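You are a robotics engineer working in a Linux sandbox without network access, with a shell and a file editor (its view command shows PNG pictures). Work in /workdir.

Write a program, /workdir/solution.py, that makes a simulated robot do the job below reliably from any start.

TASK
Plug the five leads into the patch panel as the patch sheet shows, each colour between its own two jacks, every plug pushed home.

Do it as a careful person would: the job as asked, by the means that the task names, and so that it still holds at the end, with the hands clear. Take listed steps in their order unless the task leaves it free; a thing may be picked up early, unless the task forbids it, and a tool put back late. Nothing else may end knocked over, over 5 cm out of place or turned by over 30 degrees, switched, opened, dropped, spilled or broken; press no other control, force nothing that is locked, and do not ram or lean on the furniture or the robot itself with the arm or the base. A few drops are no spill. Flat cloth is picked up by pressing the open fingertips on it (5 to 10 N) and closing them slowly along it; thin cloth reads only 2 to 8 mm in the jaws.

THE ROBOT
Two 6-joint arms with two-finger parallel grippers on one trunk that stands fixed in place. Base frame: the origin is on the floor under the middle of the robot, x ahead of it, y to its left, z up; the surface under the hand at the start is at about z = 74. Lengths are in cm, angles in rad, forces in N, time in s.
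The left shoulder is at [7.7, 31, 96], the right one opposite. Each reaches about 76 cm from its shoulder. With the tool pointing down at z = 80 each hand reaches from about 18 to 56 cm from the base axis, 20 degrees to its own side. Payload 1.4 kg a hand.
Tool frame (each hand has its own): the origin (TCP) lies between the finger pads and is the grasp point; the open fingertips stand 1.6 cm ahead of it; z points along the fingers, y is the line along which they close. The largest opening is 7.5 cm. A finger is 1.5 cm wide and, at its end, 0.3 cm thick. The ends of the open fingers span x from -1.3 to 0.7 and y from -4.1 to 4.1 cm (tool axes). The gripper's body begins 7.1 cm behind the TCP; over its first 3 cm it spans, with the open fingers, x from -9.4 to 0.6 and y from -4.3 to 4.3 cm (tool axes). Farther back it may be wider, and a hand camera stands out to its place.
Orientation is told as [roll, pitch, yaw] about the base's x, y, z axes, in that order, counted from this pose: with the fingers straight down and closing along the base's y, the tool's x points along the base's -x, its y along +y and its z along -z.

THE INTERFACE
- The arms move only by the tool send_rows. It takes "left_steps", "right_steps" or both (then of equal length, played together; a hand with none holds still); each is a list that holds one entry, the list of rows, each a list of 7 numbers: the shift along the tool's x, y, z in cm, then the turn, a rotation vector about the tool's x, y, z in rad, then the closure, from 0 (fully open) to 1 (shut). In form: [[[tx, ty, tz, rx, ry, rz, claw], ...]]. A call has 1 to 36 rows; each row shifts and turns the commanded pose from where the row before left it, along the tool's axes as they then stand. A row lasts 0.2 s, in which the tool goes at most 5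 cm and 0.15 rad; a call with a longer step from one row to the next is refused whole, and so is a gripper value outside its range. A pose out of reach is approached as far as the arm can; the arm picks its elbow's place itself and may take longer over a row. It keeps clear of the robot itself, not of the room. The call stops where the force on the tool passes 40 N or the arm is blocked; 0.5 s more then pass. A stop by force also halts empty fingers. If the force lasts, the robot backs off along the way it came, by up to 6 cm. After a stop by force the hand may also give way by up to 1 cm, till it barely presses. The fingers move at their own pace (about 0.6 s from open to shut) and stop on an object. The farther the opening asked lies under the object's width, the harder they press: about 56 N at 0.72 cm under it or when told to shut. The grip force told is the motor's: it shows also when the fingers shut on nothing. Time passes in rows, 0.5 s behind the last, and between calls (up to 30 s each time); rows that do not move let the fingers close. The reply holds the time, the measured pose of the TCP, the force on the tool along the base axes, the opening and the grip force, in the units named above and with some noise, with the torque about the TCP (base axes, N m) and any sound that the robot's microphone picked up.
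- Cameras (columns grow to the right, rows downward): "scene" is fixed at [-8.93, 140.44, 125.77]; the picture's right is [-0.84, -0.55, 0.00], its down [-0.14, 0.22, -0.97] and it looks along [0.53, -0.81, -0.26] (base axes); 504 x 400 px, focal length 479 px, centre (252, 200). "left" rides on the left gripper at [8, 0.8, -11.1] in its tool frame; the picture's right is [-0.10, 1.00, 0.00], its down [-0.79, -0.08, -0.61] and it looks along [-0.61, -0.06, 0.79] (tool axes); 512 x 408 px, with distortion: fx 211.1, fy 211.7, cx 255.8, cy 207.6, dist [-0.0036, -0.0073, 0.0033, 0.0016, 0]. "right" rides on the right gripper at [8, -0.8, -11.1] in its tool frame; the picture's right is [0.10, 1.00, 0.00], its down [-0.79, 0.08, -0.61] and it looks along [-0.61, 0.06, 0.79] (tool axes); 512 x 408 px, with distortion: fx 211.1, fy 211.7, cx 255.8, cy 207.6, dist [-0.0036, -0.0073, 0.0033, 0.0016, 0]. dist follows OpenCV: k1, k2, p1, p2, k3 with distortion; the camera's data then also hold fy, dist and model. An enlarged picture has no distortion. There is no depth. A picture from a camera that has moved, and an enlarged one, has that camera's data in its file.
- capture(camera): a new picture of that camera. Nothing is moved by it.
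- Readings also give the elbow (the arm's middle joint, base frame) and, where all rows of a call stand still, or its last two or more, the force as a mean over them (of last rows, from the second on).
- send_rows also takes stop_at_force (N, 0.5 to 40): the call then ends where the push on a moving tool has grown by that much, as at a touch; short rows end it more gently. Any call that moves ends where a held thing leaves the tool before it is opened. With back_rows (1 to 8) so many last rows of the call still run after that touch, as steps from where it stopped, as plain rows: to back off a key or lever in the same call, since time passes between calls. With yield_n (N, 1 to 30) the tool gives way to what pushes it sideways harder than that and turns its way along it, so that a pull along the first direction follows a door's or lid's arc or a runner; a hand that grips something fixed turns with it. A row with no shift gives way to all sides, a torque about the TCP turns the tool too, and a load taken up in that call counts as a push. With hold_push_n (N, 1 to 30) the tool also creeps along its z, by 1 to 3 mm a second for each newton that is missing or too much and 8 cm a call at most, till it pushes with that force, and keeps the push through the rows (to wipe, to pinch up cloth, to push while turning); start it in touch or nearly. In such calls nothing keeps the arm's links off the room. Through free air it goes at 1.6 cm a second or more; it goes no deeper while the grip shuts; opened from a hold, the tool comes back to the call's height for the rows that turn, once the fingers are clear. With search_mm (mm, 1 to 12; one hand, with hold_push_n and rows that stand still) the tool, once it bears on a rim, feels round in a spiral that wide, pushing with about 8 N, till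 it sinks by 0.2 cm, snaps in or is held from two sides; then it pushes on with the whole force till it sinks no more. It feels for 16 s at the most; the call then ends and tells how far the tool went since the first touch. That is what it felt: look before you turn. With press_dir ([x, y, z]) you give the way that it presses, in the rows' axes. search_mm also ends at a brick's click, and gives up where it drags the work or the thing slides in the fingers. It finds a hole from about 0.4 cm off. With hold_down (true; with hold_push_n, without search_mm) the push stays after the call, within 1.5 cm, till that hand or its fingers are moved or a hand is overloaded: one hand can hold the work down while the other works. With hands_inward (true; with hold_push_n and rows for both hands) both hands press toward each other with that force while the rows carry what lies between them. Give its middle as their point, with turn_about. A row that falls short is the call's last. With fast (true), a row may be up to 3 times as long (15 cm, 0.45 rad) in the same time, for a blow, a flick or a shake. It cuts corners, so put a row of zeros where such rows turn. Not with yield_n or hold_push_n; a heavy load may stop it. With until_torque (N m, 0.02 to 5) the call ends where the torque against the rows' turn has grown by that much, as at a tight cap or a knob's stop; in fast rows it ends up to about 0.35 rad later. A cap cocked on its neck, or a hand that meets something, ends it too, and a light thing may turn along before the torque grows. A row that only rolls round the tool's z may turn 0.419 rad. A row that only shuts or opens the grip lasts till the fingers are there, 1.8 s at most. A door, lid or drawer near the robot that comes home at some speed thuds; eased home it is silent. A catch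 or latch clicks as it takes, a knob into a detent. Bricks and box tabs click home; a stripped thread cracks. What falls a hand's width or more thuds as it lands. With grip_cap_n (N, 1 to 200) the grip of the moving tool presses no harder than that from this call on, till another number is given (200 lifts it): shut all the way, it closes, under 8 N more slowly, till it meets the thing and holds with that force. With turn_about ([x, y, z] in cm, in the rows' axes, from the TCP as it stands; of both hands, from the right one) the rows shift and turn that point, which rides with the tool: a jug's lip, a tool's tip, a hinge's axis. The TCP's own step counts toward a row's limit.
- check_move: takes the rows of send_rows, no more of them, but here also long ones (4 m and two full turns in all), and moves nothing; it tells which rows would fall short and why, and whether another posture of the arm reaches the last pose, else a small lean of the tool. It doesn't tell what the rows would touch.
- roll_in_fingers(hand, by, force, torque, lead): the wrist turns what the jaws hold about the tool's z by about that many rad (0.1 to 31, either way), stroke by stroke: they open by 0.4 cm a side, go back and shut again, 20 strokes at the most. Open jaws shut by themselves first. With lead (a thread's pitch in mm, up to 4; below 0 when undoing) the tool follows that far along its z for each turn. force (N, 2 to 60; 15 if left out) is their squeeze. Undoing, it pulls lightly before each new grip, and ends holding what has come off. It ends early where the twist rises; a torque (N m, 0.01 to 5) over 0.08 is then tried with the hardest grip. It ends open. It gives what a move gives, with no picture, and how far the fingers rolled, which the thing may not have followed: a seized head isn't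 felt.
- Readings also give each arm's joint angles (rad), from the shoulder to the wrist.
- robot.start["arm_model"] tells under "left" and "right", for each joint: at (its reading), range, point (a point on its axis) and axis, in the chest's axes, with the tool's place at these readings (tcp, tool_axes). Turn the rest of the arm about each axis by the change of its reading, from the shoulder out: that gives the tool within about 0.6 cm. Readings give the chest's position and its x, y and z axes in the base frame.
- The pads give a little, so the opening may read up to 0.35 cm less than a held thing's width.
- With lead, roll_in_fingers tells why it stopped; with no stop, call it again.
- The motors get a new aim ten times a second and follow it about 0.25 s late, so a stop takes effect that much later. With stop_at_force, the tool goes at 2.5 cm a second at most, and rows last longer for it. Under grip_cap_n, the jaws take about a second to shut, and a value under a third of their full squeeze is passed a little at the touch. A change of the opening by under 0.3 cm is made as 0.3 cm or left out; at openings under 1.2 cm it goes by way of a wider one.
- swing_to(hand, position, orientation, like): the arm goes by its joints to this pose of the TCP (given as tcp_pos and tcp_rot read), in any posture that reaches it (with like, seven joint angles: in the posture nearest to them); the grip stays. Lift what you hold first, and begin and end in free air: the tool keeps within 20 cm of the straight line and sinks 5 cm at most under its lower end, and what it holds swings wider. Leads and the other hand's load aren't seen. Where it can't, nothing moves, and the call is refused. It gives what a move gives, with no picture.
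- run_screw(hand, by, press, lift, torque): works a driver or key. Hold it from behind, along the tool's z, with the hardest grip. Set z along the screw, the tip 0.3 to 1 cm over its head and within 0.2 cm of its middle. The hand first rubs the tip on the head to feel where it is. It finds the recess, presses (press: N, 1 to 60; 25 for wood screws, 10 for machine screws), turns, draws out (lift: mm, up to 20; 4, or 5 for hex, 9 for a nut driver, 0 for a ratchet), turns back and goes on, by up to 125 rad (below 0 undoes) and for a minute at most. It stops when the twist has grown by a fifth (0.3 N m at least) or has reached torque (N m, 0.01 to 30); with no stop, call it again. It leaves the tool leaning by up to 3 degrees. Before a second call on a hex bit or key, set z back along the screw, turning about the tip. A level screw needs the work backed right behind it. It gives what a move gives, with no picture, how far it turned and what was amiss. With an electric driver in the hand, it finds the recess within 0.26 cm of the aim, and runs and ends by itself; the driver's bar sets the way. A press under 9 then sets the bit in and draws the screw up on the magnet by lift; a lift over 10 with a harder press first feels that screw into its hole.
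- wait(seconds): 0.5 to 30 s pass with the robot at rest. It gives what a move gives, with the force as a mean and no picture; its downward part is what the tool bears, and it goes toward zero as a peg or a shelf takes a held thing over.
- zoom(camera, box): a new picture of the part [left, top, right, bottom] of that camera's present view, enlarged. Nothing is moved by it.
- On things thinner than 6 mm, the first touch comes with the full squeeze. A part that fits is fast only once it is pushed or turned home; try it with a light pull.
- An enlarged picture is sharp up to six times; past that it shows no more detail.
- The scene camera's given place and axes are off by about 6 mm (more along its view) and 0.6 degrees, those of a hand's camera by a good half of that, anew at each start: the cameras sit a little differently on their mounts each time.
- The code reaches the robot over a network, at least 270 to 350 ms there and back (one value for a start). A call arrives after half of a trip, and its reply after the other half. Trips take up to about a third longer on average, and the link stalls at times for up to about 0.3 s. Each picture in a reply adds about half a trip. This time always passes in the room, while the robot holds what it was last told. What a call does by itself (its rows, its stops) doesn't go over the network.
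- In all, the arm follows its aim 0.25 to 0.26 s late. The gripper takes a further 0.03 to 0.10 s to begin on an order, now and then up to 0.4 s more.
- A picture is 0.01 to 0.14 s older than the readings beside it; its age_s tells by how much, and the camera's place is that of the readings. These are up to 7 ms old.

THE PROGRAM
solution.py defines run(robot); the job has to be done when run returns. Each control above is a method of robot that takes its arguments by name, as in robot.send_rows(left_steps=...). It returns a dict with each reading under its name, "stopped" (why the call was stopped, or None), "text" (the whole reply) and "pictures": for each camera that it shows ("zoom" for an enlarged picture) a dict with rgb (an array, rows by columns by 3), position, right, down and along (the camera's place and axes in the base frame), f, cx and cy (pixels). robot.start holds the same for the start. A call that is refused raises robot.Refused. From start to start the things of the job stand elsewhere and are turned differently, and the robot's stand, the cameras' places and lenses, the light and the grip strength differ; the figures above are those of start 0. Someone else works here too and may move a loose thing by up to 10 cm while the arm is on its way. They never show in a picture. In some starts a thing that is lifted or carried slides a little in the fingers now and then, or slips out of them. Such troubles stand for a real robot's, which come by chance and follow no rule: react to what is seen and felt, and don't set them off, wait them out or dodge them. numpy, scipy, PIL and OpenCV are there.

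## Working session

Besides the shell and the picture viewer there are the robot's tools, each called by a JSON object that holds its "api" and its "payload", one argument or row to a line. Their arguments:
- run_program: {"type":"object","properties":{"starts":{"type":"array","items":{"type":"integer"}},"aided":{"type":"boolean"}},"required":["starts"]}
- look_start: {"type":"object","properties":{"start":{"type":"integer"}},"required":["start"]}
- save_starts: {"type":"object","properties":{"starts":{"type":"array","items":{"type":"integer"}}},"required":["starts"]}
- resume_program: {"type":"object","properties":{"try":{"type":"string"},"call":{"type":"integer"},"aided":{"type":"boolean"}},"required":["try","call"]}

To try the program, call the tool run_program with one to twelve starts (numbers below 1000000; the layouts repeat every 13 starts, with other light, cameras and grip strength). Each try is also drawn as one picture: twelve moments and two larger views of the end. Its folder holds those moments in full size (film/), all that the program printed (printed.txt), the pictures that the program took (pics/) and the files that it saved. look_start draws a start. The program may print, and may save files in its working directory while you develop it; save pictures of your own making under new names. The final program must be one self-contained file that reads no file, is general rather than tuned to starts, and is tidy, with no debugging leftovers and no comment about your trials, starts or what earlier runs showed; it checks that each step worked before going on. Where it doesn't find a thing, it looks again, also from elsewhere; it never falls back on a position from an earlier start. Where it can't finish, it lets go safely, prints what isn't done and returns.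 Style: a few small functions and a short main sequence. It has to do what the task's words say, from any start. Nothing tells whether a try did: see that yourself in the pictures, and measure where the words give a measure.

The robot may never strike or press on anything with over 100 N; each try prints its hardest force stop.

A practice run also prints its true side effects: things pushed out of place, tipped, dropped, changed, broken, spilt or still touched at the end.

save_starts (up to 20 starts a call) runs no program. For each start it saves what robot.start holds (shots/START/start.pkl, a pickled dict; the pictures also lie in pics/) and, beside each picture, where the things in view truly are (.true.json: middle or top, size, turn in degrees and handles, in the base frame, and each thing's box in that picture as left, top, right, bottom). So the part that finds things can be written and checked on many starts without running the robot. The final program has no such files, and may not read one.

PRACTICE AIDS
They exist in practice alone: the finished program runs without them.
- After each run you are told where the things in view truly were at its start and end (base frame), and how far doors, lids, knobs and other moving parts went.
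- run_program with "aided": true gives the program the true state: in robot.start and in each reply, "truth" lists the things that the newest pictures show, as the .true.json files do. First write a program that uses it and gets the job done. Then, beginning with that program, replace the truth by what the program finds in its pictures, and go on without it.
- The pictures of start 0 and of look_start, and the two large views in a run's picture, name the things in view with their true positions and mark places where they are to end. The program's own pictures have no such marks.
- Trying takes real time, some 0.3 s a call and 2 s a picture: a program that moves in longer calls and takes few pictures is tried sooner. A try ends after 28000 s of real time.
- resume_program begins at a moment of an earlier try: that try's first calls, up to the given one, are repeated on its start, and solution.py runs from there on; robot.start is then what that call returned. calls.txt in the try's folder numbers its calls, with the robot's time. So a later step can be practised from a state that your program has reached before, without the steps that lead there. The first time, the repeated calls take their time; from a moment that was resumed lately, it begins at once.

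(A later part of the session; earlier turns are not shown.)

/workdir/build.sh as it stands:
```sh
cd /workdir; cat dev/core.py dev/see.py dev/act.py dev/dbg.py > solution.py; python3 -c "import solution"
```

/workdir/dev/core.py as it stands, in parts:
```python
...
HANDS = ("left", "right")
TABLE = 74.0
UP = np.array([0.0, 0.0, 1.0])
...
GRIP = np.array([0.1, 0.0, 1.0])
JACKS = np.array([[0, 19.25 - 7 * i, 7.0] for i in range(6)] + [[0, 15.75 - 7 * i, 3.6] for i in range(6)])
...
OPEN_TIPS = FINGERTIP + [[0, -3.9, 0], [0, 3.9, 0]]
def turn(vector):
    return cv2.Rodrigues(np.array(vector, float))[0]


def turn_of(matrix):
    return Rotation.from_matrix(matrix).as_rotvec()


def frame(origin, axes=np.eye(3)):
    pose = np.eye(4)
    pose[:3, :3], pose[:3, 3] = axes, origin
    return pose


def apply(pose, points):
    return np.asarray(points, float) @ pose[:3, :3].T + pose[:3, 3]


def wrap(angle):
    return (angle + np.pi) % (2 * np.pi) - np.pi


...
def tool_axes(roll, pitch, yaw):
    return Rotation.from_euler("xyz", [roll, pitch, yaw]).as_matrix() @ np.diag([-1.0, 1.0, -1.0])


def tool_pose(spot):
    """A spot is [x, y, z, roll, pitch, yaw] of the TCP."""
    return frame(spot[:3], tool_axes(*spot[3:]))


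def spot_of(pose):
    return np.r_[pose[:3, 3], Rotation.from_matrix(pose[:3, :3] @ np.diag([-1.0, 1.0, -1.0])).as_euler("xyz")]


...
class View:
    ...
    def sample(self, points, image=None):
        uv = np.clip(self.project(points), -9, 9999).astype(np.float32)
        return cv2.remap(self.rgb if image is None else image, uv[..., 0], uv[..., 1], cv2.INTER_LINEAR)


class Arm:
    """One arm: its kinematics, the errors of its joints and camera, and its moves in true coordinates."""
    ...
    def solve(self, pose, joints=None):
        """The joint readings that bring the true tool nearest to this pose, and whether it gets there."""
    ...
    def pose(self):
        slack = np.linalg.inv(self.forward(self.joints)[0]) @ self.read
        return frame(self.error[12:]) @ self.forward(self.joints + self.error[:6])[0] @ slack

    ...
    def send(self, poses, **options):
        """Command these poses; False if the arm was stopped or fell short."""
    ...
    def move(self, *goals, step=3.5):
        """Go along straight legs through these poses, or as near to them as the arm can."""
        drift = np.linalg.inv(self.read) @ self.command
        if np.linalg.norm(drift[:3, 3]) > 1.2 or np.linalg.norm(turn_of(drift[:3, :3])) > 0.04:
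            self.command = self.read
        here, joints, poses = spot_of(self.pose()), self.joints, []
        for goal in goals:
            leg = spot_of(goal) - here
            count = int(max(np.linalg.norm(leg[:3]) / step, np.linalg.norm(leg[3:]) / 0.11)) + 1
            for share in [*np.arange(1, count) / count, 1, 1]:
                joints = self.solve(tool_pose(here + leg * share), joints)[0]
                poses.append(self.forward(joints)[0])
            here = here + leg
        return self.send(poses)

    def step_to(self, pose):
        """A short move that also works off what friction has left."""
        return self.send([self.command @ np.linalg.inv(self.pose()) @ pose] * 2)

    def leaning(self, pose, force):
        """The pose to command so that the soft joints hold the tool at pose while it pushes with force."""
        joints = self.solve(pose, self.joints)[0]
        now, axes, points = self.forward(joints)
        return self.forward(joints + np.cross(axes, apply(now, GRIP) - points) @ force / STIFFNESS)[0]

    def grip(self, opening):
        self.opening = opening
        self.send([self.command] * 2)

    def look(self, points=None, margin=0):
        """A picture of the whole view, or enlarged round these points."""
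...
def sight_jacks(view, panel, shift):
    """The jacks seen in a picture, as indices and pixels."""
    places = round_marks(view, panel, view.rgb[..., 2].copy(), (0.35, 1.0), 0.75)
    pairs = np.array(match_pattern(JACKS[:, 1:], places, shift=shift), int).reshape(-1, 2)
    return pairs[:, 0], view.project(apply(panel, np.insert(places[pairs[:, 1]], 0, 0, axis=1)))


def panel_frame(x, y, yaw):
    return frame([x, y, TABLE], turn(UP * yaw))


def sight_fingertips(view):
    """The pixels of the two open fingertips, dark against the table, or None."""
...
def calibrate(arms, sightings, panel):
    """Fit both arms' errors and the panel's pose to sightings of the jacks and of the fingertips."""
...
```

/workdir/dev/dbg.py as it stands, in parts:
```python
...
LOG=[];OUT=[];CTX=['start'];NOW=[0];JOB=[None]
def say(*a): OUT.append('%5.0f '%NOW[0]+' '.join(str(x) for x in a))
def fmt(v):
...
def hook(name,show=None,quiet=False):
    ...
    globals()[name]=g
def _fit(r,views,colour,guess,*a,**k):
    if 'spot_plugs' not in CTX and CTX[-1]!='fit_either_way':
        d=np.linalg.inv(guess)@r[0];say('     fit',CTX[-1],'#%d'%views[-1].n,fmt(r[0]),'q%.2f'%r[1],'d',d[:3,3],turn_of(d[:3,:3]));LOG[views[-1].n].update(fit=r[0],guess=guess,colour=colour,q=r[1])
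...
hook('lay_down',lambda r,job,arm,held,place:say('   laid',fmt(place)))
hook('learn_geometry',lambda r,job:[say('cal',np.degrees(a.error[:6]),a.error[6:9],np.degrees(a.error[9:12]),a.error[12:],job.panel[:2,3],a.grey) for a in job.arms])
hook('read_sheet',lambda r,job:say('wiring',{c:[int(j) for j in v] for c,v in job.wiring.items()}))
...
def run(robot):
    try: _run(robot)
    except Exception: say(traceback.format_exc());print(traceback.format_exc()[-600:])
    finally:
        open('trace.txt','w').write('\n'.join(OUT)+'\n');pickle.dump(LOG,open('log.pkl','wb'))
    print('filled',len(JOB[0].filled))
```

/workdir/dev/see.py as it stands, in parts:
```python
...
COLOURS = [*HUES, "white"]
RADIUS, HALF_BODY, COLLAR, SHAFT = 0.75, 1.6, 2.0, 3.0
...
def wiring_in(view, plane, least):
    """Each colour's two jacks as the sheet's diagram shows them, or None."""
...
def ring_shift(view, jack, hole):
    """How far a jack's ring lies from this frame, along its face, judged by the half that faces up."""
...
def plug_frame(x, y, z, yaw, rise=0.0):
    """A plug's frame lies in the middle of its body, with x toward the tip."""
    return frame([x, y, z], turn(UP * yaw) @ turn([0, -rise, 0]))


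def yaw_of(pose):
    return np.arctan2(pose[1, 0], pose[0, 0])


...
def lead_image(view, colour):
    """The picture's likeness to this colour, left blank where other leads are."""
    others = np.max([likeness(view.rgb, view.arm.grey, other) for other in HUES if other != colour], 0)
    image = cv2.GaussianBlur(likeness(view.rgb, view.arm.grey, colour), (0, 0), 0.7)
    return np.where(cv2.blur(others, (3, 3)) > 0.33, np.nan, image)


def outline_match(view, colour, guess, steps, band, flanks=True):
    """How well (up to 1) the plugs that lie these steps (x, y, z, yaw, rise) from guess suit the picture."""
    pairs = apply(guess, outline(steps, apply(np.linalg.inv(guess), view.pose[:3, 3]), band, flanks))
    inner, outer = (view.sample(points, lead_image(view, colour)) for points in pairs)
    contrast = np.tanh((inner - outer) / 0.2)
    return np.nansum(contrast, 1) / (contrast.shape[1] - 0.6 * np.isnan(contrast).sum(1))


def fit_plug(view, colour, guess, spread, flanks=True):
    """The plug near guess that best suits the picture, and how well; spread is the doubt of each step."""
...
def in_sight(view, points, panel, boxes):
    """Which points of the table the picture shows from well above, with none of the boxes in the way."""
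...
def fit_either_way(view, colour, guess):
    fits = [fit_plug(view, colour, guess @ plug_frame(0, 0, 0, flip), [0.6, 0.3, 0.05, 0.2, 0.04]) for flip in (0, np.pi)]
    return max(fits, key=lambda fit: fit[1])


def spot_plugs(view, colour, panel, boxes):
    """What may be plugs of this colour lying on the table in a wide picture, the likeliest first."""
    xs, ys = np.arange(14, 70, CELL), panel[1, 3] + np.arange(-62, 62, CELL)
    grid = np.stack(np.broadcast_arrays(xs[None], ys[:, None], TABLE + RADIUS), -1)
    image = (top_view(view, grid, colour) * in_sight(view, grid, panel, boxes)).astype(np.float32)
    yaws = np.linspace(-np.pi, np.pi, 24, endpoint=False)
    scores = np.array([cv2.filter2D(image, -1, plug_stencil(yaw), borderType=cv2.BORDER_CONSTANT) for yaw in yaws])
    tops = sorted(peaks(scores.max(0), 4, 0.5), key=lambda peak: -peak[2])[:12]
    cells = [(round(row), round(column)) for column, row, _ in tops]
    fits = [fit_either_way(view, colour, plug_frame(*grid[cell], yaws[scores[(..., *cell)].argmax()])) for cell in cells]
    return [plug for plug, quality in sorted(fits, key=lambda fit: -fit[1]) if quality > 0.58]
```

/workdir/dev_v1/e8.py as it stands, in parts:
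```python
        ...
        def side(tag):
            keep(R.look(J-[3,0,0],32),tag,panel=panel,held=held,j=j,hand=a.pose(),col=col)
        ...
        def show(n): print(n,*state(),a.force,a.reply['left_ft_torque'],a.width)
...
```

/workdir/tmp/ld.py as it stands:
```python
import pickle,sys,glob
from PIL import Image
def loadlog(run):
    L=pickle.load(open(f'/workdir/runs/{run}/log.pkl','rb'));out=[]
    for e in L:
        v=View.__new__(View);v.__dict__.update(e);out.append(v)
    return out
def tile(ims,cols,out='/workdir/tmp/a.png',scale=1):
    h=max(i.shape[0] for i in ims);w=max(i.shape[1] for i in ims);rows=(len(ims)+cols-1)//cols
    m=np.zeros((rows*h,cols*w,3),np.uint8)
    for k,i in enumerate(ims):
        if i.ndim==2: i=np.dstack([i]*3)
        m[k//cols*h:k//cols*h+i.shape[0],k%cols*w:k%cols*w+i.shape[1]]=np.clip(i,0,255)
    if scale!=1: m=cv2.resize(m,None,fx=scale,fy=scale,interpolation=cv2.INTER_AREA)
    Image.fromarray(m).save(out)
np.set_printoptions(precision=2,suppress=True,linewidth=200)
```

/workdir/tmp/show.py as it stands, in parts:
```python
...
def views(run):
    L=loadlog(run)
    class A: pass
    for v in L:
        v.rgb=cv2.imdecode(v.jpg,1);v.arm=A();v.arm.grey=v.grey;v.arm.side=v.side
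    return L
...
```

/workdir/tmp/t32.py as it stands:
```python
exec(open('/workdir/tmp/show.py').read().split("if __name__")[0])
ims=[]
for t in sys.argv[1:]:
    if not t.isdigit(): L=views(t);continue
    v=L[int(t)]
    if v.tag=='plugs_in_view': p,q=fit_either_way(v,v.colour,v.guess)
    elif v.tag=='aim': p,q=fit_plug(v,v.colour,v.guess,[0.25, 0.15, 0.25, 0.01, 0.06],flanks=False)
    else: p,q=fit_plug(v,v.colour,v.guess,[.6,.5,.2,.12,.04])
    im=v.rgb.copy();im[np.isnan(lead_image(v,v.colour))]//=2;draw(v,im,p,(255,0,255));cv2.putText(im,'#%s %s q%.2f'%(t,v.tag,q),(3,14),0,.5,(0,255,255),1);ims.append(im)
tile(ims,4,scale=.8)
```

View /workdir/tmp/a.png

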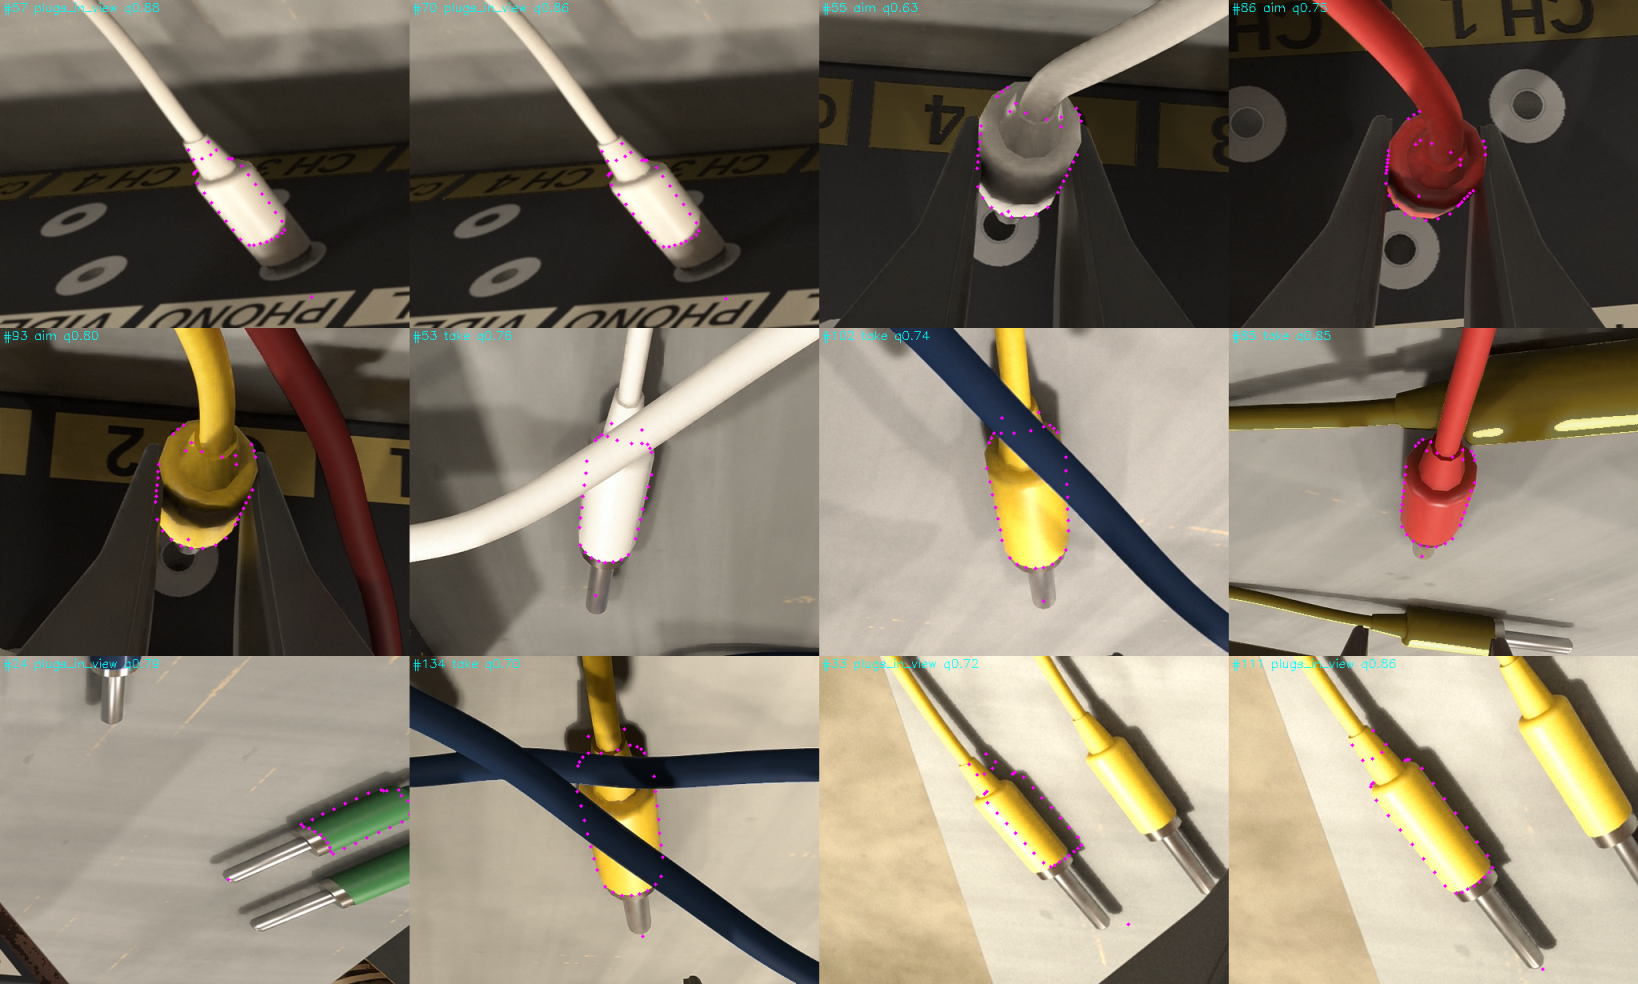

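```bash
cd /workdir && cat > tmp/t33.py <<'E'
exec(open('/workdir/tmp/show.py').read().split("if __name__")[0])
v=views('012_start3')[33];p,q=fit_either_way(v,v.colour,v.guess)
pts=apply(p,[[[0,y,0] for y in np.arange(-2,2.01,.2)]])
print(v.sample(pts)[0].tolist());print(v.sample(pts,lead_image(v,'yellow'))[0]);print((np.linalg.inv(v.guess)@p)[:3,3],v.pose[:3,3],p[:3,3])
for y in np.arange(-.8,.81,.2): print('%.1f'%y,[round(float(outline_match(v,'yellow',p,np.array([[0,y,0,0,0]]),b)[0]),2) for b in(.4,.2,.12,.05)])
E
python3 tmp/t33.py
```

```text
[[232, 222, 200], [233, 221, 198], [231, 220, 190], [254, 252, 171], [255, 254, 219], [255, 255, 224], [254, 254, 139], [252, 235, 83], [250, 203, 47], [208, 159, 36], [175, 131, 30], [148, 111, 31], [60, 47, 28], [60, 51, 36], [73, 62, 45], [114, 103, 86], [212, 201, 181], [227, 216, 194], [230, 220, 198], [236, 224, 202], [230, 222, 199]]
[0.   0.   0.   0.17 0.   0.   0.37 0.59 0.6  0.6  0.6  0.6  0.36 0.25 0.16 0.   0.   0.   0.   0.   0.  ]
[ 0.    0.18 -0.02] [ 29.94 -29.11 105.37] [ 49.65 -45.79  74.73]
-0.8 [0.59, 0.48, 0.28, 0.14]
-0.6 [0.65, 0.74, 0.76, 0.57]
-0.4 [0.92, 0.76, 0.61, 0.46]
-0.2 [0.97, 0.73, 0.51, 0.34]
-0.0 [0.87, 0.79, 0.72, 0.52]
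0.2 [0.72, 0.61, 0.49, 0.35]
0.4 [0.55, 0.31, 0.18, 0.11]
0.6 [0.29, 0.08, 0.06, 0.03]
0.8 [-0.06, 0.05, 0.06, 0.02]
```

```bash
cd /workdir
python3 - <<'E'
c=open('dev/core.py').read()
c=c.replace('''            here = here + leg
        return self.send(poses)
''','''            here = here + leg
        if self.send(poses):
            return True
        gaps = [np.linalg.norm(goal[:3, 3] - self.pose()[:3, 3]) for goal in goals[:-1]] + [7]
        passed = int(np.argmin(gaps)) + 1
        return not self.reply["stopped"] and passed < len(goals) and self.move(*goals[passed:], step=step)
''')
open('dev/core.py','w').write(c)

s=open('dev/see.py').read()
s=s.replace('''def spot_plugs(''','''def fit_closely(view, colour, guess):
    """Fit a plug from close by: at the height of guess unless it clearly lies higher."""
    flat, free = (fit_plug(view, colour, guess, [0.6, 0.5, height, 0.12, 0.04]) for height in (0.01, 0.4))
    return free if free[1] > flat[1] + 0.05 and free[0][2, 3] > guess[2, 3] + 0.3 else flat


def gap_in(view, colour, seat):
    """How far a plug stands out from its seat: infinite for an empty jack, None if the picture is unclear."""
    ring = seat @ frame([COLLAR, 0, 0])
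    steps = np.array([[-gap, y, 0, 0, 0] for gap in np.arange(-0.25, 2.7, 0.05) for y in np.arange(-0.2, 0.21, 0.05)])
    match = outline_match(view, colour, seat @ frame(ring_shift(view, ring, hole=False)[0]), steps, 0.1)
    if match.max() > 0.55:
        return -steps[match > match.max() - 0.02, 0].mean()
    return np.inf if ring_shift(view, ring, hole=True)[1] > 0.75 else None


def spot_plugs(''')
open('dev/see.py','w').write(s)
E
cat > dev/act.py <<'E'


PANEL_BOX = np.array([[-0.7, -24.9, -1], [10.7, 24.9, 11.5]])
SHEET_BOX = np.array([[16.0, -23.0, -1], [40.0, 23.0, 38.0]])
PLUG_BOX = np.array([[-4.0, -0.65, -0.65], [0.0, 0.65, 0.65]])
JACK_VIEWS = [(34, 2, 94, 0, -0.6, 0), (38, 0, 86, 0, -0.75, 0), (38, 14, 88, -0.2, -0.7, -0.5),
              (36, -2, 88, 0.2, -0.7, 0.35), (38, 8, 97, 0.3, -0.4, 0), (36, 2, 97, -0.3, -0.4, 0),
              (33, 20, 96, 0, -0.5, -0.6), (41, 10, 83, 0, -0.7, 0)]
TABLE_VIEWS = [(35, 6, 94, 0, 0, 0), (38, 32, 94, 0, 0, 0), (46, 38, 92, 0, -0.25, 0),
               (28, 32, 90, 0, 0.15, 0), (29, 6, 90, 0, 0.15, 0), (40, 14, 90, 0, 0, -0.5)]
REST = (26, 46, 100, 0, -0.3, 0)
HOVER, CRUISE = 8.0, 92.0
OPENINGS = [2.5, 3.2, 2.0]


def hold_on(pitch, yaw=0.0):
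    """The tool's pose in the frame of a plug that it holds."""
    axes = tool_axes(0, pitch, yaw)
    return frame([-0.5, 0, 0] - axes @ GRIP, axes)


PLUGGING_HOLDS = [hold_on(-0.7), hold_on(-0.55)]
OTHER_HOLDS = [hold_on(-0.35), hold_on(-0.05), hold_on(-0.1, np.pi), hold_on(-0.4, np.pi), hold_on(-0.7, np.pi)]


def hand_points():
    """Points on the nearly shut hand and its camera, in the tool's frame."""
    backs = np.r_[np.arange(-1.6, 7, 0.6), 8.5, 10, 13, 16]
    fronts = np.interp(backs, [-1.6, 0, 2, 4, 5.6], [-0.6, -1.6, -3.4, -5.8, -9.6])
    sides = np.interp(backs, [-1.6, 0, 2, 4, 5], [1.4, 1.6, 2.3, 3.6, 4.5])
    body = [(x, y, -back) for back, front, side in zip(backs, fronts, sides)
            for x in np.linspace(front, 0.7, 6) for y in (-side, 0, side)]
    return np.array(body + list(product((5.7, 10.3), (-3, 0, 3), (-9, -13.4))))


HAND = hand_points()


class Unfinished(Exception):
    pass


class Job:
    """What is known: the panel's place, the wiring, the state of the jacks, the loose plugs and the grasps tried."""

    def __init__(self, robot):
        self.arms = [Arm(robot, side) for side in HANDS]
        self.panel = panel_frame(48, 5, 0)
        self.wiring, self.filled, self.home, self.lying, self.grasps = {}, {}, set(), {}, []

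    def boxes(self, margin=0.0):
        return [PANEL_BOX, SHEET_BOX] + [PLUG_BOX + JACKS[jack] + [[-margin], [margin]] for jack in self.filled]

    def seat(self, jack, roll=0.0):
        """The frame of a plug that is home in this jack."""
        return self.panel @ frame(JACKS[jack] - [COLLAR, 0, 0], turn([roll, 0, 0]))

    def viewpoint(self, arm, spot):
        x, y, z, roll, pitch, yaw = spot
        return tool_pose([x, self.panel[1, 3] + arm.sign * y, z, arm.sign * roll, pitch, arm.sign * yaw])

    def allows(self, arm, *poses):
        """Whether the arm reaches these poses with its hand clear of the table, the panel and the robot."""
        for pose in poses:
            points = apply(pose, HAND)
            local = apply(np.linalg.inv(self.panel), points)
            if points[:, 2].min() < TABLE - 0.5 or (points[:, 0] < 13.5).any():
                return False
            if any(((local > low) & (local < high)).all(1).any() for low, high in self.boxes()):
                return False
        return all(arm.solve(pose)[1] for pose in poses)

    def tried(self, plug, arm=None, hold=None):
        """How often a plug has been reached for at this place, in all or with this arm and hold."""
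        return sum(distance(p, plug) < 1.5 and (arm is None or a is arm and h is hold) for p, a, h in self.grasps)

    def undone(self):
        return [colour for colour in COLOURS if colour not in self.wiring or not self.home.issuperset(self.wiring[colour])]


def distance(a, b):
    return np.linalg.norm(a[:3, 3] - b[:3, 3])


def raised(pose, by):
    return frame(UP * by) @ pose


def drawn(seat, by):
    return seat @ frame([-by, 0, 0])


def rest(arm):
    x, y, z, *angles = REST
    goal = tool_pose([x, arm.sign * y, z, *angles])
    if distance(arm.pose(), goal) > 3:
        arm.move(raised(arm.pose(), max(CRUISE - arm.pose()[2, 3], 0)), goal)


def travel(job, arm, goal, opening=7.5):
    """Take the empty hand over everything to this pose, with the other arm out of the way."""
    rest(job.arms[arm is job.arms[0]])
    arm.opening, ends = opening, [arm.pose(), goal]
    far = np.linalg.norm(ends[0][:2, 3] - goal[:2, 3]) > 9
    return arm.move(*[raised(end, CRUISE - end[2, 3]) for end in ends if far and end[2, 3] < CRUISE - 1], goal)


def learn_geometry(job):
    """Find the panel and calibrate both arms on its jacks and on their own fingertips."""
    sightings = []
    for arm in job.arms:
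        count = 0
        for spot in JACK_VIEWS:
            rest(job.arms[arm is job.arms[0]])
            arm.move(job.viewpoint(arm, spot))
            view = arm.look()
            jacks, pixels = sight_jacks(view, job.panel, 4.5 if sightings else 99)
            if len(jacks) > (5 if sightings else 9):
                sightings.append((view, jacks, pixels))
                count += 1
                if count < 3:
                    job.panel = calibrate(job.arms, sightings, job.panel)
        if count < 4:
            raise Unfinished("the panel's jacks were not found")
        for spot in [(30, 12, 86, 0, 0, 0), (31, 20, 88, 0, 0, 0), (30, 4, 87, 0, 0, 0.3)]:
            arm.move(job.viewpoint(arm, spot))
            view = arm.look(apply(arm.pose(), OPEN_TIPS), 20)
            arm.grey, pixels = np.median(view.rgb[:len(view.rgb) // 2].reshape(-1, 3), 0), sight_fingertips(view)
            if pixels is not None:
                sightings.append((view, None, pixels))
                break
        job.panel = calibrate(job.arms, sightings, job.panel)


def read_sheet(job):
    plane = job.panel @ frame([30, 0, 23])
    for spot, arm in product([(36, 0, 103, 0, -1.35, 0), (32, 6, 106, 0, -1.3, -0.1)], job.arms[::-1]):
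        travel(job, arm, job.viewpoint(arm, spot))
        view = arm.look(apply(plane, [[0, -24, 12], [0, 24, -2]]), 5)
        for least in (0.8, 0.75, 0.7, 0.65, 0.6):
            job.wiring = wiring_in(view, plane, least) or {}
            if job.wiring:
                return
    raise Unfinished("the patch sheet could not be read")


def plugs_in_view(job, view, colour):
    """The loose plugs of this colour in a wide picture that an enlarged one confirms."""
    found, checked, boxes = [], [], job.boxes(0.4)
    loose = 2 - list(job.filled.values()).count(colour)
    for guess in spot_plugs(view, colour, job.panel, boxes)[:6]:
        if len(found) < loose and all(distance(guess, other) > 1.3 for other in checked + found):
            plug, quality = fit_either_way(view.arm.look(guess[:3, 3], 28), colour, guess)
            checked.append(guess)
            if quality > 0.72 and job.tried(plug) < 6 and in_sight(view, plug[None, :3, 3], job.panel, boxes)[0]:
                found += [plug] * all(distance(plug, other) > 1.3 for other in found)
    return found


def table_views(job, colour=None):
    """Arms and poses to look at the table from, those that face where this colour was last seen first."""
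    views = [(arm, job.viewpoint(arm, spot)) for arm in job.arms[::-1] for spot in TABLE_VIEWS]
    if colour not in job.lying:
        return views[:3] + views[6:9] + views[9:] + views[3:6]
    last = np.mean([plug[:2, 3] for plug in job.lying[colour]], 0)
    return sorted(views, key=lambda view: np.linalg.norm((apply(view[1], [-2, 0, 18])[:2] - last) * [1, 0.6]))


def survey(job):
    """Look over the table till a plug of each colour has been seen; the colours from the middle outward."""
    for arm, pose in table_views(job):
        missing = [colour for colour in COLOURS if colour not in job.lying]
        if missing:
            travel(job, arm, pose)
            view = arm.look()
            found = {colour: plugs_in_view(job, view, colour) for colour in missing}
            job.lying.update({colour: plugs for colour, plugs in found.items() if plugs})
    away = {colour: np.mean([abs(plug[1, 3] - job.panel[1, 3]) for plug in plugs]) for colour, plugs in job.lying.items()}
    return sorted(COLOURS, key=lambda colour: away.get(colour, np.inf))


def find_plugs(job, colour):
    for arm, pose in table_views(job, colour):
        travel(job, arm, pose)
        plugs = plugs_in_view(job, arm.look(), colour)
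        if plugs:
            job.lying[colour] = plugs
            return plugs
    return []


def level(plug):
    """Where to grip a plug: as it lies, but with the fingertips no deeper than the table."""
    x, y, z = plug[:3, 3]
    return plug_frame(x, y, max(z, TABLE + RADIUS + 0.03), yaw_of(plug))


def can_take(job, arm, plug, hold):
    pose = level(plug) @ hold
    return job.tried(plug, arm, hold) < 2 and job.allows(arm, pose, raised(pose, HOVER), drawn(level(plug), -0.7) @ hold)


def roll_for(job, arm, hold, jack):
    """The least roll about the plug's axis with which the arm can push it into this jack, or None."""
    for roll in sorted(np.arange(-0.6, 0.65, 0.15), key=abs):
        seat = job.seat(jack, roll)
        if job.allows(arm, seat @ hold, drawn(seat, 3) @ hold, drawn(seat, 8) @ hold):
            if arm.solve(drawn(seat, -5) @ hold)[1]:
                return roll


def ways_in(job, jacks):
    """Each (arm, hold, jack, roll) by which a plug can be put into one of these jacks."""
    ways = [(arm, hold, jack, roll_for(job, arm, hold, jack)) for hold, arm, jack in product(PLUGGING_HOLDS, job.arms, jacks)]
    return [way for way in ways if way[3] is not None]


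def direct_plans(job, plugs, ways):
    """Each (plug, way) that takes a plug straight from where it lies to a jack, the easiest first."""
    def cost(plan):
        plug, (arm, hold, jack, roll) = plan
        stretch = max(0.9 - arm.solve(level(plug) @ hold)[0][2], 0)
        awkward = 15 * abs(roll) + 8 * (hold is not PLUGGING_HOLDS[0]) + 20 * stretch + 15 * job.tried(plug, arm, hold)
        return distance(plug, job.seat(jack)) + awkward + 2 * min(plug[0, 3], 32)

    return sorted([(plug, way) for plug, way in product(plugs, ways) if can_take(job, way[0], plug, way[1])], key=cost)


def good_places(job, colour, ways):
    """Places from which a plug can go straight to a jack, each with a cost for crowding and for lack of leeway."""
    takers = {arm: hold for arm, hold, _, _ in ways[::-1]}
    partners = [job.seat(jack) for jack in job.filled if job.filled[jack] == colour]
    clutter = [drawn(job.seat(jack), by) for jack in job.filled for by in (8, 16)]
    clutter += [drawn(other, by) for c in job.lying if c != colour for other in job.lying[c] for by in (0, 7, 14)]
    places = []
    for x, y in product((-19, -15, -11), range(-36, 37, 4)):
        fan = [job.panel @ plug_frame(x, y, RADIUS + 0.1, yaw) for yaw in np.arange(-2.1, 2.2, 0.3)]
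        usable = [any(can_take(job, arm, place, hold) for arm, hold in takers.items()) for place in fan]
        crowd = sum(8 * np.exp(-np.sum((fan[0][:2, 3] - other[:2, 3]) ** 2) / 40) for other in clutter)
        for i in range(3, len(fan) - 3):
            if all(usable[i - 1:i + 2]) and all(distance(drawn(fan[i], 5), partner) < 32 for partner in partners):
                places.append((crowd + 10 * usable[i - 3:i + 4].count(False), fan[i]))
    return places


def best_place(job, arm, hold, plug, places):
    """The cost of the best of these places that the arm can bring the plug to, and that place."""
    costs = [cost + 0.5 * distance(place, plug) + 6 * abs(wrap(yaw_of(place) - yaw_of(plug))) for cost, place in places]
    return next(((costs[i], places[i][1]) for i in np.argsort(costs) if can_take(job, arm, places[i][1], hold)), (np.inf, None))


def holds_plug(arm):
    return 1.15 < arm.width < 1.6


def let_go(arm):
    arm.grip(2.3)
    arm.move(raised(arm.pose(), 3), raised(arm.pose(), 8), step=2)


def take(job, arm, colour, plug, hold, opening=None):
    """Grip a plug, guided by the hand's camera; the hold as it came out, or None."""
    opening = opening or OPENINGS[job.tried(plug) % len(OPENINGS)]
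    job.grasps.append((plug, arm, hold))
    if not travel(job, arm, raised(level(plug) @ hold, HOVER), 4.5):
        return None
    for heights, least in (((5.5, 4), 0.55), ((3.5, 2.4, 1.2, 0), 0.4)):
        seen, quality = fit_closely(arm.look(plug[:3, 3], 45), colour, plug)
        if quality < least:
            return None
        plug, arm.opening = seen if quality > 0.55 else plug, opening
        for height in heights:
            arm.step_to(raised(level(plug) @ hold, height))
    arm.grip(0)
    if holds_plug(arm):
        return frame((np.linalg.inv(plug) @ arm.pose())[:3, 3] * [1, 0, 1], hold[:3, :3])
    let_go(arm)


def carry(job, arm, goal):
    """Bring the held plug round the front of the panel to this pose of the tool."""
    start = np.linalg.inv(job.panel) @ arm.pose()
    route = [raised(arm.pose(), max(82 - arm.pose()[2, 3], 0))]
    if start[0, 3] > -9 and abs(start[1, 3]) > 24:
        corner = raised(start, 10 - start[2, 3])
        corner[:2, 3] = -11, np.clip(start[1, 3], -32, 32)
        route.append(job.panel @ corner)
    if np.linalg.norm(route[-1][:2, 3] - goal[:2, 3]) > 15 and route[-1][2, 3] < 83:
        route[-1] = raised(route[-1], 2)
    route.append(raised(goal, max(84.5 - goal[2, 3], 2)))
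    return arm.move(*route, goal, step=2.5)


def lay_down(job, arm, colour, held, place):
    if place is not None and carry(job, arm, raised(place @ held, 2)):
        arm.step_to(raised(place @ held, 0.1))
    job.lying[colour] = [arm.pose() @ np.linalg.inv(held)]
    let_go(arm)


def relocate(job, colour, plugs, ways):
    """Move a plug that cannot go straight to a jack to where it can; False if no hand can take one."""
    grasps = [(arm, hold, plug) for plug, arm, hold in product(plugs, job.arms, PLUGGING_HOLDS + OTHER_HOLDS)
              if can_take(job, arm, plug, hold)]
    places = good_places(job, colour, ways) if grasps else []
    plans = [(*best_place(job, *grasp, places), *grasp) for grasp in grasps]
    plans = [(cost + 15 * job.tried(plug, arm, hold), place, arm, hold, plug) for cost, place, arm, hold, plug in plans if cost < np.inf]
    if plans:
        _, place, arm, hold, plug = min(plans, key=lambda plan: plan[0])
        held = take(job, arm, colour, plug, hold)
        if held is not None:
            lay_down(job, arm, colour, held, place)
    return bool(plans)


def aim(arm, colour, seat, held):
    """The seat and the hold as a picture from close before the jack shows them."""
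    view = arm.look(apply(arm.pose(), GRIP), 35)
    shift, _ = ring_shift(view, seat @ frame([COLLAR, 0, 0]), hole=True)
    near, far = (fit_plug(view, colour, view.tool @ np.linalg.inv(held), spread, flanks=False)
                 for spread in ([0.25, 0.15, 0.25, 0.01, 0.06], [0.7, 0.15, 0.4, 0.02, 0.2]))
    plug, quality = far if far[1] > near[1] + 0.06 else near
    return seat @ frame(shift), np.linalg.inv(plug) @ view.tool if quality > 0.55 else held


def short_of(arm, seat, held):
    return -(np.linalg.inv(seat) @ arm.pose() @ np.linalg.inv(held))[0, 3]


def push(arm, seat, held, slack, force, twist=0.0, spiral=0.0):
    """Push the held plug along the jack's axis; twisting keeps its shaft from wedging, a spiral feels for the hole."""
    depth, poses = min(0.3 - short_of(arm, seat, held), 0), []
    for share in np.linspace(0, 1, 25 if twist or spiral else 2):
        aside = spiral * np.sin(0.5 * np.pi * share) * np.array([0, np.cos(6 * np.pi * share), np.sin(6 * np.pi * share)])
        plug = frame(aside + [depth, 0, 0], turn([twist * np.cos(4.5 * np.pi * share), 0, 0]))
        poses.append(arm.leaning(seat @ plug @ held, force * seat[:3, 0]) @ slack)
    return arm.send(poses + poses[-1:])


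def enter(job, arm, colour, seat, held):
    """Bring the plug's tip into the jack; the seat, the hold and the slack of the command if it went in, else None."""
    for _ in range(2):
        arm.move(drawn(seat, 8) @ held)
        for out in (7, 6):
            arm.step_to(drawn(seat, out) @ held)
        before, (aimed, held) = held, aim(arm, colour, seat, held)
        if np.linalg.norm(apply(np.linalg.inv(held) , [5, 0, 0]) - apply(np.linalg.inv(before), [5, 0, 0])) < 0.9:
            break
    if not holds_plug(arm) or apply(aimed @ held, HAND)[:, 2].min() < TABLE or held[0, 3] > 0.3:
        return None
    for out in (5.2, 4.5, 3.9, 3.4):
        arm.step_to(drawn(aimed, out) @ held)
    line = aimed, held, np.linalg.inv(arm.read) @ arm.command
    for out in (2.8, 2.2):
        arm.step_to(drawn(aimed, out) @ held)
    for force, twist, spiral in [(4, 0, 0), (6, 0.1, 0), (4, 0, 0.8), (8, 0.1, 0)]:
        if holds_plug(arm) and push(arm, *line, force, twist, spiral) and short_of(arm, aimed, held) < 1.9:
            return line
    push(arm, *line, 0)
    arm.move(drawn(seat, 4.5) @ held, drawn(seat, 8) @ held, step=1.5)


def drive_home(arm, seat, held, slack):
    """Push harder and harder till the jack snaps, then let go; whether it snapped."""
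    for force in (10, 14, 18, 21, 24, 28, 32):
        if "snap" not in arm.heard and holds_plug(arm) and not push(arm, seat, held, slack, force, twist=0.12):
            slack = np.eye(4)
    push(arm, seat, held, slack, -1)
    let_go(arm)
    return "snap" in arm.heard


def plug_in(job, colour, plug, way, ways):
    arm, hold, jack, roll = way
    seat = job.seat(jack, roll)
    held = take(job, arm, colour, plug, hold)
    if held is None:
        return
    arm.heard = ""
    if carry(job, arm, drawn(seat, 8) @ held):
        for _ in range(3):
            line = enter(job, arm, colour, seat, held) if holds_plug(arm) else None
            if line:
                job.filled[jack] = colour
                return make_sure(job, jack, drive_home(arm, *line), arm)
    here = arm.pose() @ np.linalg.inv(held)
    place = best_place(job, arm, hold, here, good_places(job, colour, ways))[1] if arm.width > 0.2 else None
    lay_down(job, arm, colour, held, place)


def gap_at(job, jack, first):
    """How far the plug in this jack stands from home, looked at from several sides if need be; see gap_in."""
    seat = job.seat(jack)
    for arm, aside in product(sorted(job.arms, key=lambda arm: arm is not first), (0, 4, -4)):
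        pose = seat @ frame([-3, aside, 9]) @ PLUGGING_HOLDS[0]
        if job.allows(arm, pose):
            travel(job, arm, pose, 4.5)
            gap = gap_in(arm.look(seat[:3, 3], 35), job.filled[jack], seat)
            if gap is not None:
                return gap


def press_again(job, jack, gap, attempt):
    """Grip the plug that stands out of this jack anew and push it home; whether it snapped."""
    colour, seat, hold = job.filled.pop(jack), job.seat(jack), PLUGGING_HOLDS[0]
    arms = [arm for arm in job.arms if job.allows(arm, drawn(seat, gap) @ hold) and arm.solve(drawn(seat, -5) @ hold)[1]]
    job.filled[jack] = colour
    if not arms:
        return False
    arm = arms[attempt % len(arms)]
    held, arm.heard = take(job, arm, colour, drawn(seat, gap), hold, opening=2.2), ""
    return held is not None and drive_home(arm, seat, held, np.eye(4))


def make_sure(job, jack, snapped, arm):
    """See that the plug in this jack is home, and press it again if not; note the jack as empty if it is gone."""
    job.home.discard(jack)
    for attempt in range(4):
        gap = gap_at(job, jack, arm)
        if snapped if gap is None else gap < (0.5 if snapped else 0.25 if attempt else -1):
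            return job.home.add(jack)
        if gap == np.inf:
            return job.filled.pop(jack)
        snapped = attempt < 3 and press_again(job, jack, 1.0 if gap is None else gap, attempt)


def connect(job, colour):
    """Plug in whichever ends of this lead are still loose."""
    for _ in range(12):
        jacks = [jack for jack in job.wiring[colour] if jack not in job.filled]
        if not jacks:
            return job.lying.pop(colour, None)
        plugs, ways = find_plugs(job, colour), ways_in(job, jacks)
        plans = direct_plans(job, plugs, ways)
        if plans:
            plug_in(job, colour, *plans[0], ways)
        elif not relocate(job, colour, plugs, ways):
            return


def inspect(job):
    """Look at every filled jack once more, since work on one lead can pull at another."""
    for jack in sorted(job.filled, key=lambda jack: JACKS[jack, 1]):
        make_sure(job, jack, jack in job.home, job.arms[int(job.seat(jack)[1, 3] < 0)])


def run(robot):
    job = Job(robot)
    try:
        learn_geometry(job)
        read_sheet(job)
        order = survey(job)
        for _ in range(3):
            for colour in order:
                connect(job, colour)
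            inspect(job)
            if not job.undone():
                break
    except (Unfinished, robot.Refused) as reason:
        print("Stopped:", reason)
    for arm in job.arms:
        if arm.opening == 0:
            let_go(arm)
        rest(arm)
    for colour in job.undone():
        print(f"Not done: the {colour} lead is not plugged in at both ends.")
E
python3 - <<'E'
d=open('/workdir/dev/dbg.py').read()
a=d.index("def _fit(");b=d.index("hook('learn_geometry'")
d=d[:a]+'''def _mark(r,view,colour,guess,tag):
    d=np.linalg.inv(guess)@r[0];say('     '+tag,colour,'#%d'%view.n,fmt(r[0]),'q%.2f'%r[1],'d',d[:3,3],turn_of(d[:3,:3]));LOG[view.n].update(fit=r[0],guess=guess,colour=colour,q=r[1])
hook('fit_plug',lambda r,view,colour,guess,*a,**k:_mark(r,view,colour,guess,'fit aim') if CTX[-1]=='aim' else 0)
hook('fit_closely',lambda r,view,colour,guess:_mark(r,view,colour,guess,'fit take'))
def _either(r,view,colour,guess):
    if 'spot_plugs' not in CTX: say('     verify',colour,'#%d'%view.n,fmt(r[0]),'q%.2f'%r[1]);LOG[view.n].update(fit=r[0],guess=guess,colour=colour,q=r[1])
hook('fit_either_way',_either)
hook('spot_plugs',lambda r,view,colour,*a:say('    wide #%d'%view.n,view.arm.side,colour,len(r),view.tool[:3,3]))
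hook('ring_shift',lambda r,view,jack,hole:(say('     ring #%d'%view.n,r[0],'q%.2f'%r[1]) if hole else 0,LOG[view.n].update(jack=jack,shift=r[0])))
ST={}
def _state(arm,seat,held):
    d=np.linalg.inv(seat)@arm.pose()@np.linalg.inv(held);return '%s %s'%(d[:3,3],np.degrees(turn_of(d[:3,:3])).round(1))
hook('push',lambda r,arm,seat,held,slack,*a,**k:say('     push',a,r,_state(arm,seat,held),arm.reply[arm.side+'_force'],arm.width,'dev %.1f'%np.linalg.norm(arm.command[:3,3]-arm.read[:3,3])))
_step=Arm.step_to;STEPS=[]
def _st(self,pose):
    r=_step(self,pose)
    if CTX[-1] in('enter','take'): STEPS.append('%.2f,%.2f,%.2f'%tuple(self.pose()[:3,3]-pose[:3,3]))
    return r
Arm.step_to=_st
def _steps(): say('     steps',' | '.join(STEPS));STEPS.clear()
hook('aim',quiet=True)
hook('take',lambda r,job,arm,colour,plug,hold,**k:(_steps(),say('   take',arm.side,colour,fmt(plug),'pitch,yaw',spot_of(hold)[4:],'->',None if r is None else r[:3,3]-hold[:3,3],arm.width)))
hook('carry',lambda r,job,arm,goal:say('   carry',r,fmt(goal),arm.width))
hook('enter',lambda r,*a:(_steps(),say('   enter',r is not None)))
hook('drive_home',lambda r,*a:say('   snapped',r))
hook('gap_in',lambda r,view,colour,seat:(LOG[view.n].update(colour=colour,fit=drawn(seat,r if r is not None and r<9 else 0)),say('     seen #%d'%view.n,colour,fmt(r))))
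hook('gap_at',lambda r,job,jack,arm:say('   final' if 'inspect' in CTX else '   gap',jack,fmt(r)))
hook('direct_plans',lambda r,job,plugs,ways:say('  plans',len(r),'of ways',' '.join('%s%.2f:%d:%.2f'%(a.side[0],-spot_of(h)[4],j,ro) for a,h,j,ro in ways),'->',(r[0][1][0].side,int(r[0][1][2]),round(float(r[0][1][3]),2)) if r else None))
hook('lay_down',lambda r,job,arm,colour,held,place:say('   laid',fmt(place)))
hook('inspect',quiet=True);hook('press_again')
'''+d[b:]
d=d.replace("print('filled',len(JOB[0].filled))","print('home',len(JOB[0].home))")
open('/workdir/dev/dbg.py','w').write(d)
E
sh build.sh
```

```text
(no output)
```

{"api": "run_program", "payload": {
  "starts": [2,3,5,6]
}}

```text
start 2: the program ran to its end; ended at 870 s after 442 calls; force stops 0; side effects: none; picture: runs/016_start2/film.png
truly, at the start (base frame, cm): red patch lead middle [28.9, -23.9, 74.3]; red jack plug middle [43.1, -21.4, 74.7], turned -89.0 degrees; red jack plug middle [43.1, -26.2, 74.7], turned -89.0 degrees; yellow patch lead middle [46.0, -42.7, 74.2]; yellow jack plug middle [56.0, -32.3, 74.7], turned -53.0 degrees; yellow jack plug middle [58.9, -36.2, 74.7], turned -53.0 degrees; green patch lead middle [44.7, 43.8, 74.3]; green jack plug middle [59.0, 45.4, 74.7], turned -93.0 degrees; green jack plug middle [58.7, 40.6, 74.7], turned -93.0 degrees; blue patch lead middle [26.7, 32.4, 74.3]; blue jack plug middle [38.6, 40.5, 74.7], turned -65.0 degrees; blue jack plug middle [40.6, 36.2, 74.7], turned -65.0 degrees; white patch lead middle [36.9, 0.6, 74.3]; white jack plug middle [26.3, 10.3, 74.7], turned 38.0 degrees; white jack plug middle [30.0, 13.3, 74.7], turned 38.0 degrees
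truly, at the end (base frame, cm): red patch lead middle [34.4, 15.4, 77.5]; red jack plug middle [47.1, 10.7, 77.8], turned -90.0 degrees; red jack plug middle [47.1, 21.2, 81.2], turned -90.0 degrees; yellow patch lead middle [33.9, 22.4, 78.6]; yellow jack plug middle [47.1, 17.7, 77.8], turned -90.0 degrees; yellow jack plug middle [47.1, 28.2, 81.2], turned -90.0 degrees; green patch lead middle [34.7, 15.9, 77.3]; green jack plug middle [47.1, 7.2, 81.2], turned -90.0 degrees; green jack plug middle [47.1, 24.7, 77.8], turned -90.0 degrees; blue patch lead middle [33.5, -5.2, 76.9]; blue jack plug middle [47.1, -6.8, 81.2], turned -90.0 degrees; blue jack plug middle [47.1, -3.3, 77.8], turned -90.0 degrees; white patch lead middle [34.3, 9.6, 76.7]; white jack plug middle [47.1, 3.7, 77.8], turned -90.0 degrees; white jack plug middle [47.1, 14.2, 81.2], turned -90.0 degrees
home 10

start 3: the program ran to its end; ended at 840 s after 434 calls; force stops 0; side effects: none; picture: runs/016_start3/film.png
truly, at the start (base frame, cm): red patch lead middle [44.6, -32.0, 74.3]; red jack plug middle [58.4, -36.1, 74.7], turned -97.0 degrees; yellow patch lead middle [38.0, -49.7, 73.8]; yellow jack plug middle [49.7, -41.6, 74.7], turned -63.0 degrees; yellow jack plug middle [51.8, -45.9, 74.7], turned -64.0 degrees; green patch lead middle [35.3, 46.4, 74.3]; green jack plug middle [49.1, 50.3, 74.7], turned -83.0 degrees; green jack plug middle [49.6, 45.5, 74.7], turned -83.0 degrees; blue patch lead middle [29.9, 29.3, 74.3]; blue jack plug middle [43.3, 34.6, 74.7], turned -78.0 degrees; blue jack plug middle [44.3, 29.9, 74.7], turned -78.0 degrees; white patch lead middle [41.0, -6.8, 74.3]; white jack plug middle [35.5, 6.5, 74.7], turned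 13.0 degrees; white jack plug middle [40.1, 7.6, 74.7], turned 13.0 degrees
truly, at the end (base frame, cm): red patch lead middle [34.2, 10.6, 77.1]; red jack plug middle [47.1, 5.7, 77.8], turned -90.0 degrees; red jack plug middle [47.1, 16.2, 81.2], turned -90.0 degrees; yellow patch lead middle [34.0, 17.9, 78.2]; yellow jack plug middle [47.1, 12.7, 77.8], turned -90.0 degrees; yellow jack plug middle [47.1, 23.2, 81.2], turned -90.0 degrees; green patch lead middle [35.2, 10.7, 77.2]; green jack plug middle [47.1, 2.2, 81.2], turned -90.0 degrees; green jack plug middle [47.1, 19.7, 77.8], turned -90.0 degrees; blue patch lead middle [33.6, -11.1, 76.9]; blue jack plug middle [47.1, -11.8, 81.2], turned -90.0 degrees; blue jack plug middle [47.1, -8.3, 77.8], turned -90.0 degrees; white patch lead middle [34.4, 4.7, 76.4]; white jack plug middle [47.1, -1.3, 77.8], turned -90.0 degrees; white jack plug middle [47.1, 9.2, 81.2], turned -90.0 degrees
home 10

start 5: the program ran to its end; ended at 859 s after 453 calls; force stops 0; side effects: none; picture: runs/016_start5/film.png
truly, at the start (base frame, cm): red patch lead middle [40.5, -28.7, 74.3]; red jack plug middle [54.9, -29.4, 74.7], turned -83.0 degrees; yellow patch lead middle [32.2, -42.4, 74.3]; yellow jack plug middle [42.8, -32.8, 74.7], turned -57.0 degrees; yellow jack plug middle [45.4, -36.8, 74.7], turned -57.0 degrees; green patch lead middle [35.8, 55.7, 74.2]; green jack plug middle [49.6, 51.5, 74.7], turned -117.0 degrees; green jack plug middle [47.5, 47.2, 74.7], turned -117.0 degrees; blue patch lead middle [41.0, 40.5, 74.3]; blue jack plug middle [55.3, 41.8, 74.7], turned -95.0 degrees; blue jack plug middle [54.9, 37.0, 74.7], turned -95.0 degrees; white patch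 lead middle [38.2, 0.5, 74.3]; white jack plug middle [28.8, 11.4, 74.7], turned 31.0 degrees; white jack plug middle [32.9, 13.9, 74.7], turned 31.0 degrees; patch sheet middle [73.1, 8.8, 92.3], turned -90.0 degrees
truly, at the end (base frame, cm): red patch lead middle [36.0, 12.8, 76.8]; red jack plug middle [47.1, 16.2, 81.2], turned 90.0 degrees; red jack plug middle [47.1, 5.7, 77.8], turned -90.0 degrees; yellow patch lead middle [34.0, 16.3, 77.9]; yellow jack plug middle [47.1, 12.7, 77.8], turned -90.0 degrees; yellow jack plug middle [47.1, 23.2, 81.2], turned -90.0 degrees; green patch lead middle [35.3, 10.4, 77.2]; green jack plug middle [47.1, 2.2, 81.2], turned -91.0 degrees; green jack plug middle [47.1, 19.7, 77.8], turned -90.0 degrees; blue patch lead middle [33.7, -11.4, 76.9]; blue jack plug middle [47.1, -11.8, 81.2], turned -90.0 degrees; blue jack plug middle [47.1, -8.3, 77.8], turned -90.0 degrees; white patch lead middle [38.4, 0.7, 76.0]; white jack plug middle [47.1, 9.2, 81.2], turned -90.0 degrees; white jack plug middle [47.1, -1.3, 77.8], turned -91.0 degrees
home 10

start 6: the program ran to its end; ended at 829 s after 432 calls; force stops 0; side effects: none; picture: runs/016_start6/film.png
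truly, at the start (base frame, cm): red patch lead middle [30.9, -23.9, 74.5]; red jack plug middle [41.3, -13.8, 74.7], turned 136.0 degrees; red jack plug middle [43.1, -18.1, 74.8], turned 108.0 degrees; yellow patch lead middle [29.5, -40.7, 74.3]; yellow jack plug middle [41.5, -32.7, 74.7], turned -66.0 degrees; yellow jack plug middle [43.4, -37.1, 74.7], turned -66.0 degrees; green patch lead middle [37.4, 48.9, 74.3]; green jack plug middle [48.8, 57.7, 74.7], turned -62.0 degrees; green jack plug middle [51.0, 53.5, 74.7], turned -62.0 degrees; blue patch lead middle [29.0, 38.9, 74.3]; blue jack plug middle [42.7, 34.4, 74.7], turned -118.0 degrees; blue jack plug middle [40.4, 30.1, 74.7], turned -118.0 degrees; white patch lead middle [30.1, -6.2, 74.5]; white jack plug middle [24.4, 6.8, 74.7], turned -155.0 degrees; white jack plug middle [29.2, 7.5, 74.8], turned 179.0 degrees
truly, at the end (base frame, cm): red patch lead middle [34.7, 17.7, 77.9]; red jack plug middle [47.1, 10.7, 77.8], turned 90.0 degrees; red jack plug middle [47.1, 21.2, 81.2], turned -90.0 degrees; yellow patch lead middle [34.7, 20.0, 79.9]; yellow jack plug middle [47.1, 17.7, 77.8], turned -90.0 degrees; yellow jack plug middle [47.1, 28.2, 81.2], turned -89.0 degrees; green patch lead middle [34.6, 16.8, 80.8]; green jack plug middle [47.1, 7.2, 81.2], turned -91.0 degrees; green jack plug middle [47.0, 24.7, 77.8], turned -90.0 degrees; blue patch lead middle [33.6, -5.3, 76.9]; blue jack plug middle [47.1, -6.8, 81.2], turned -90.0 degrees; blue jack plug middle [47.1, -3.3, 77.8], turned -90.0 degrees; white patch lead middle [33.7, 10.1, 76.8]; white jack plug middle [47.1, 3.7, 77.8], turned 90.0 degrees; white jack plug middle [47.1, 14.2, 81.2], turned 90.0 degrees
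home 10
```

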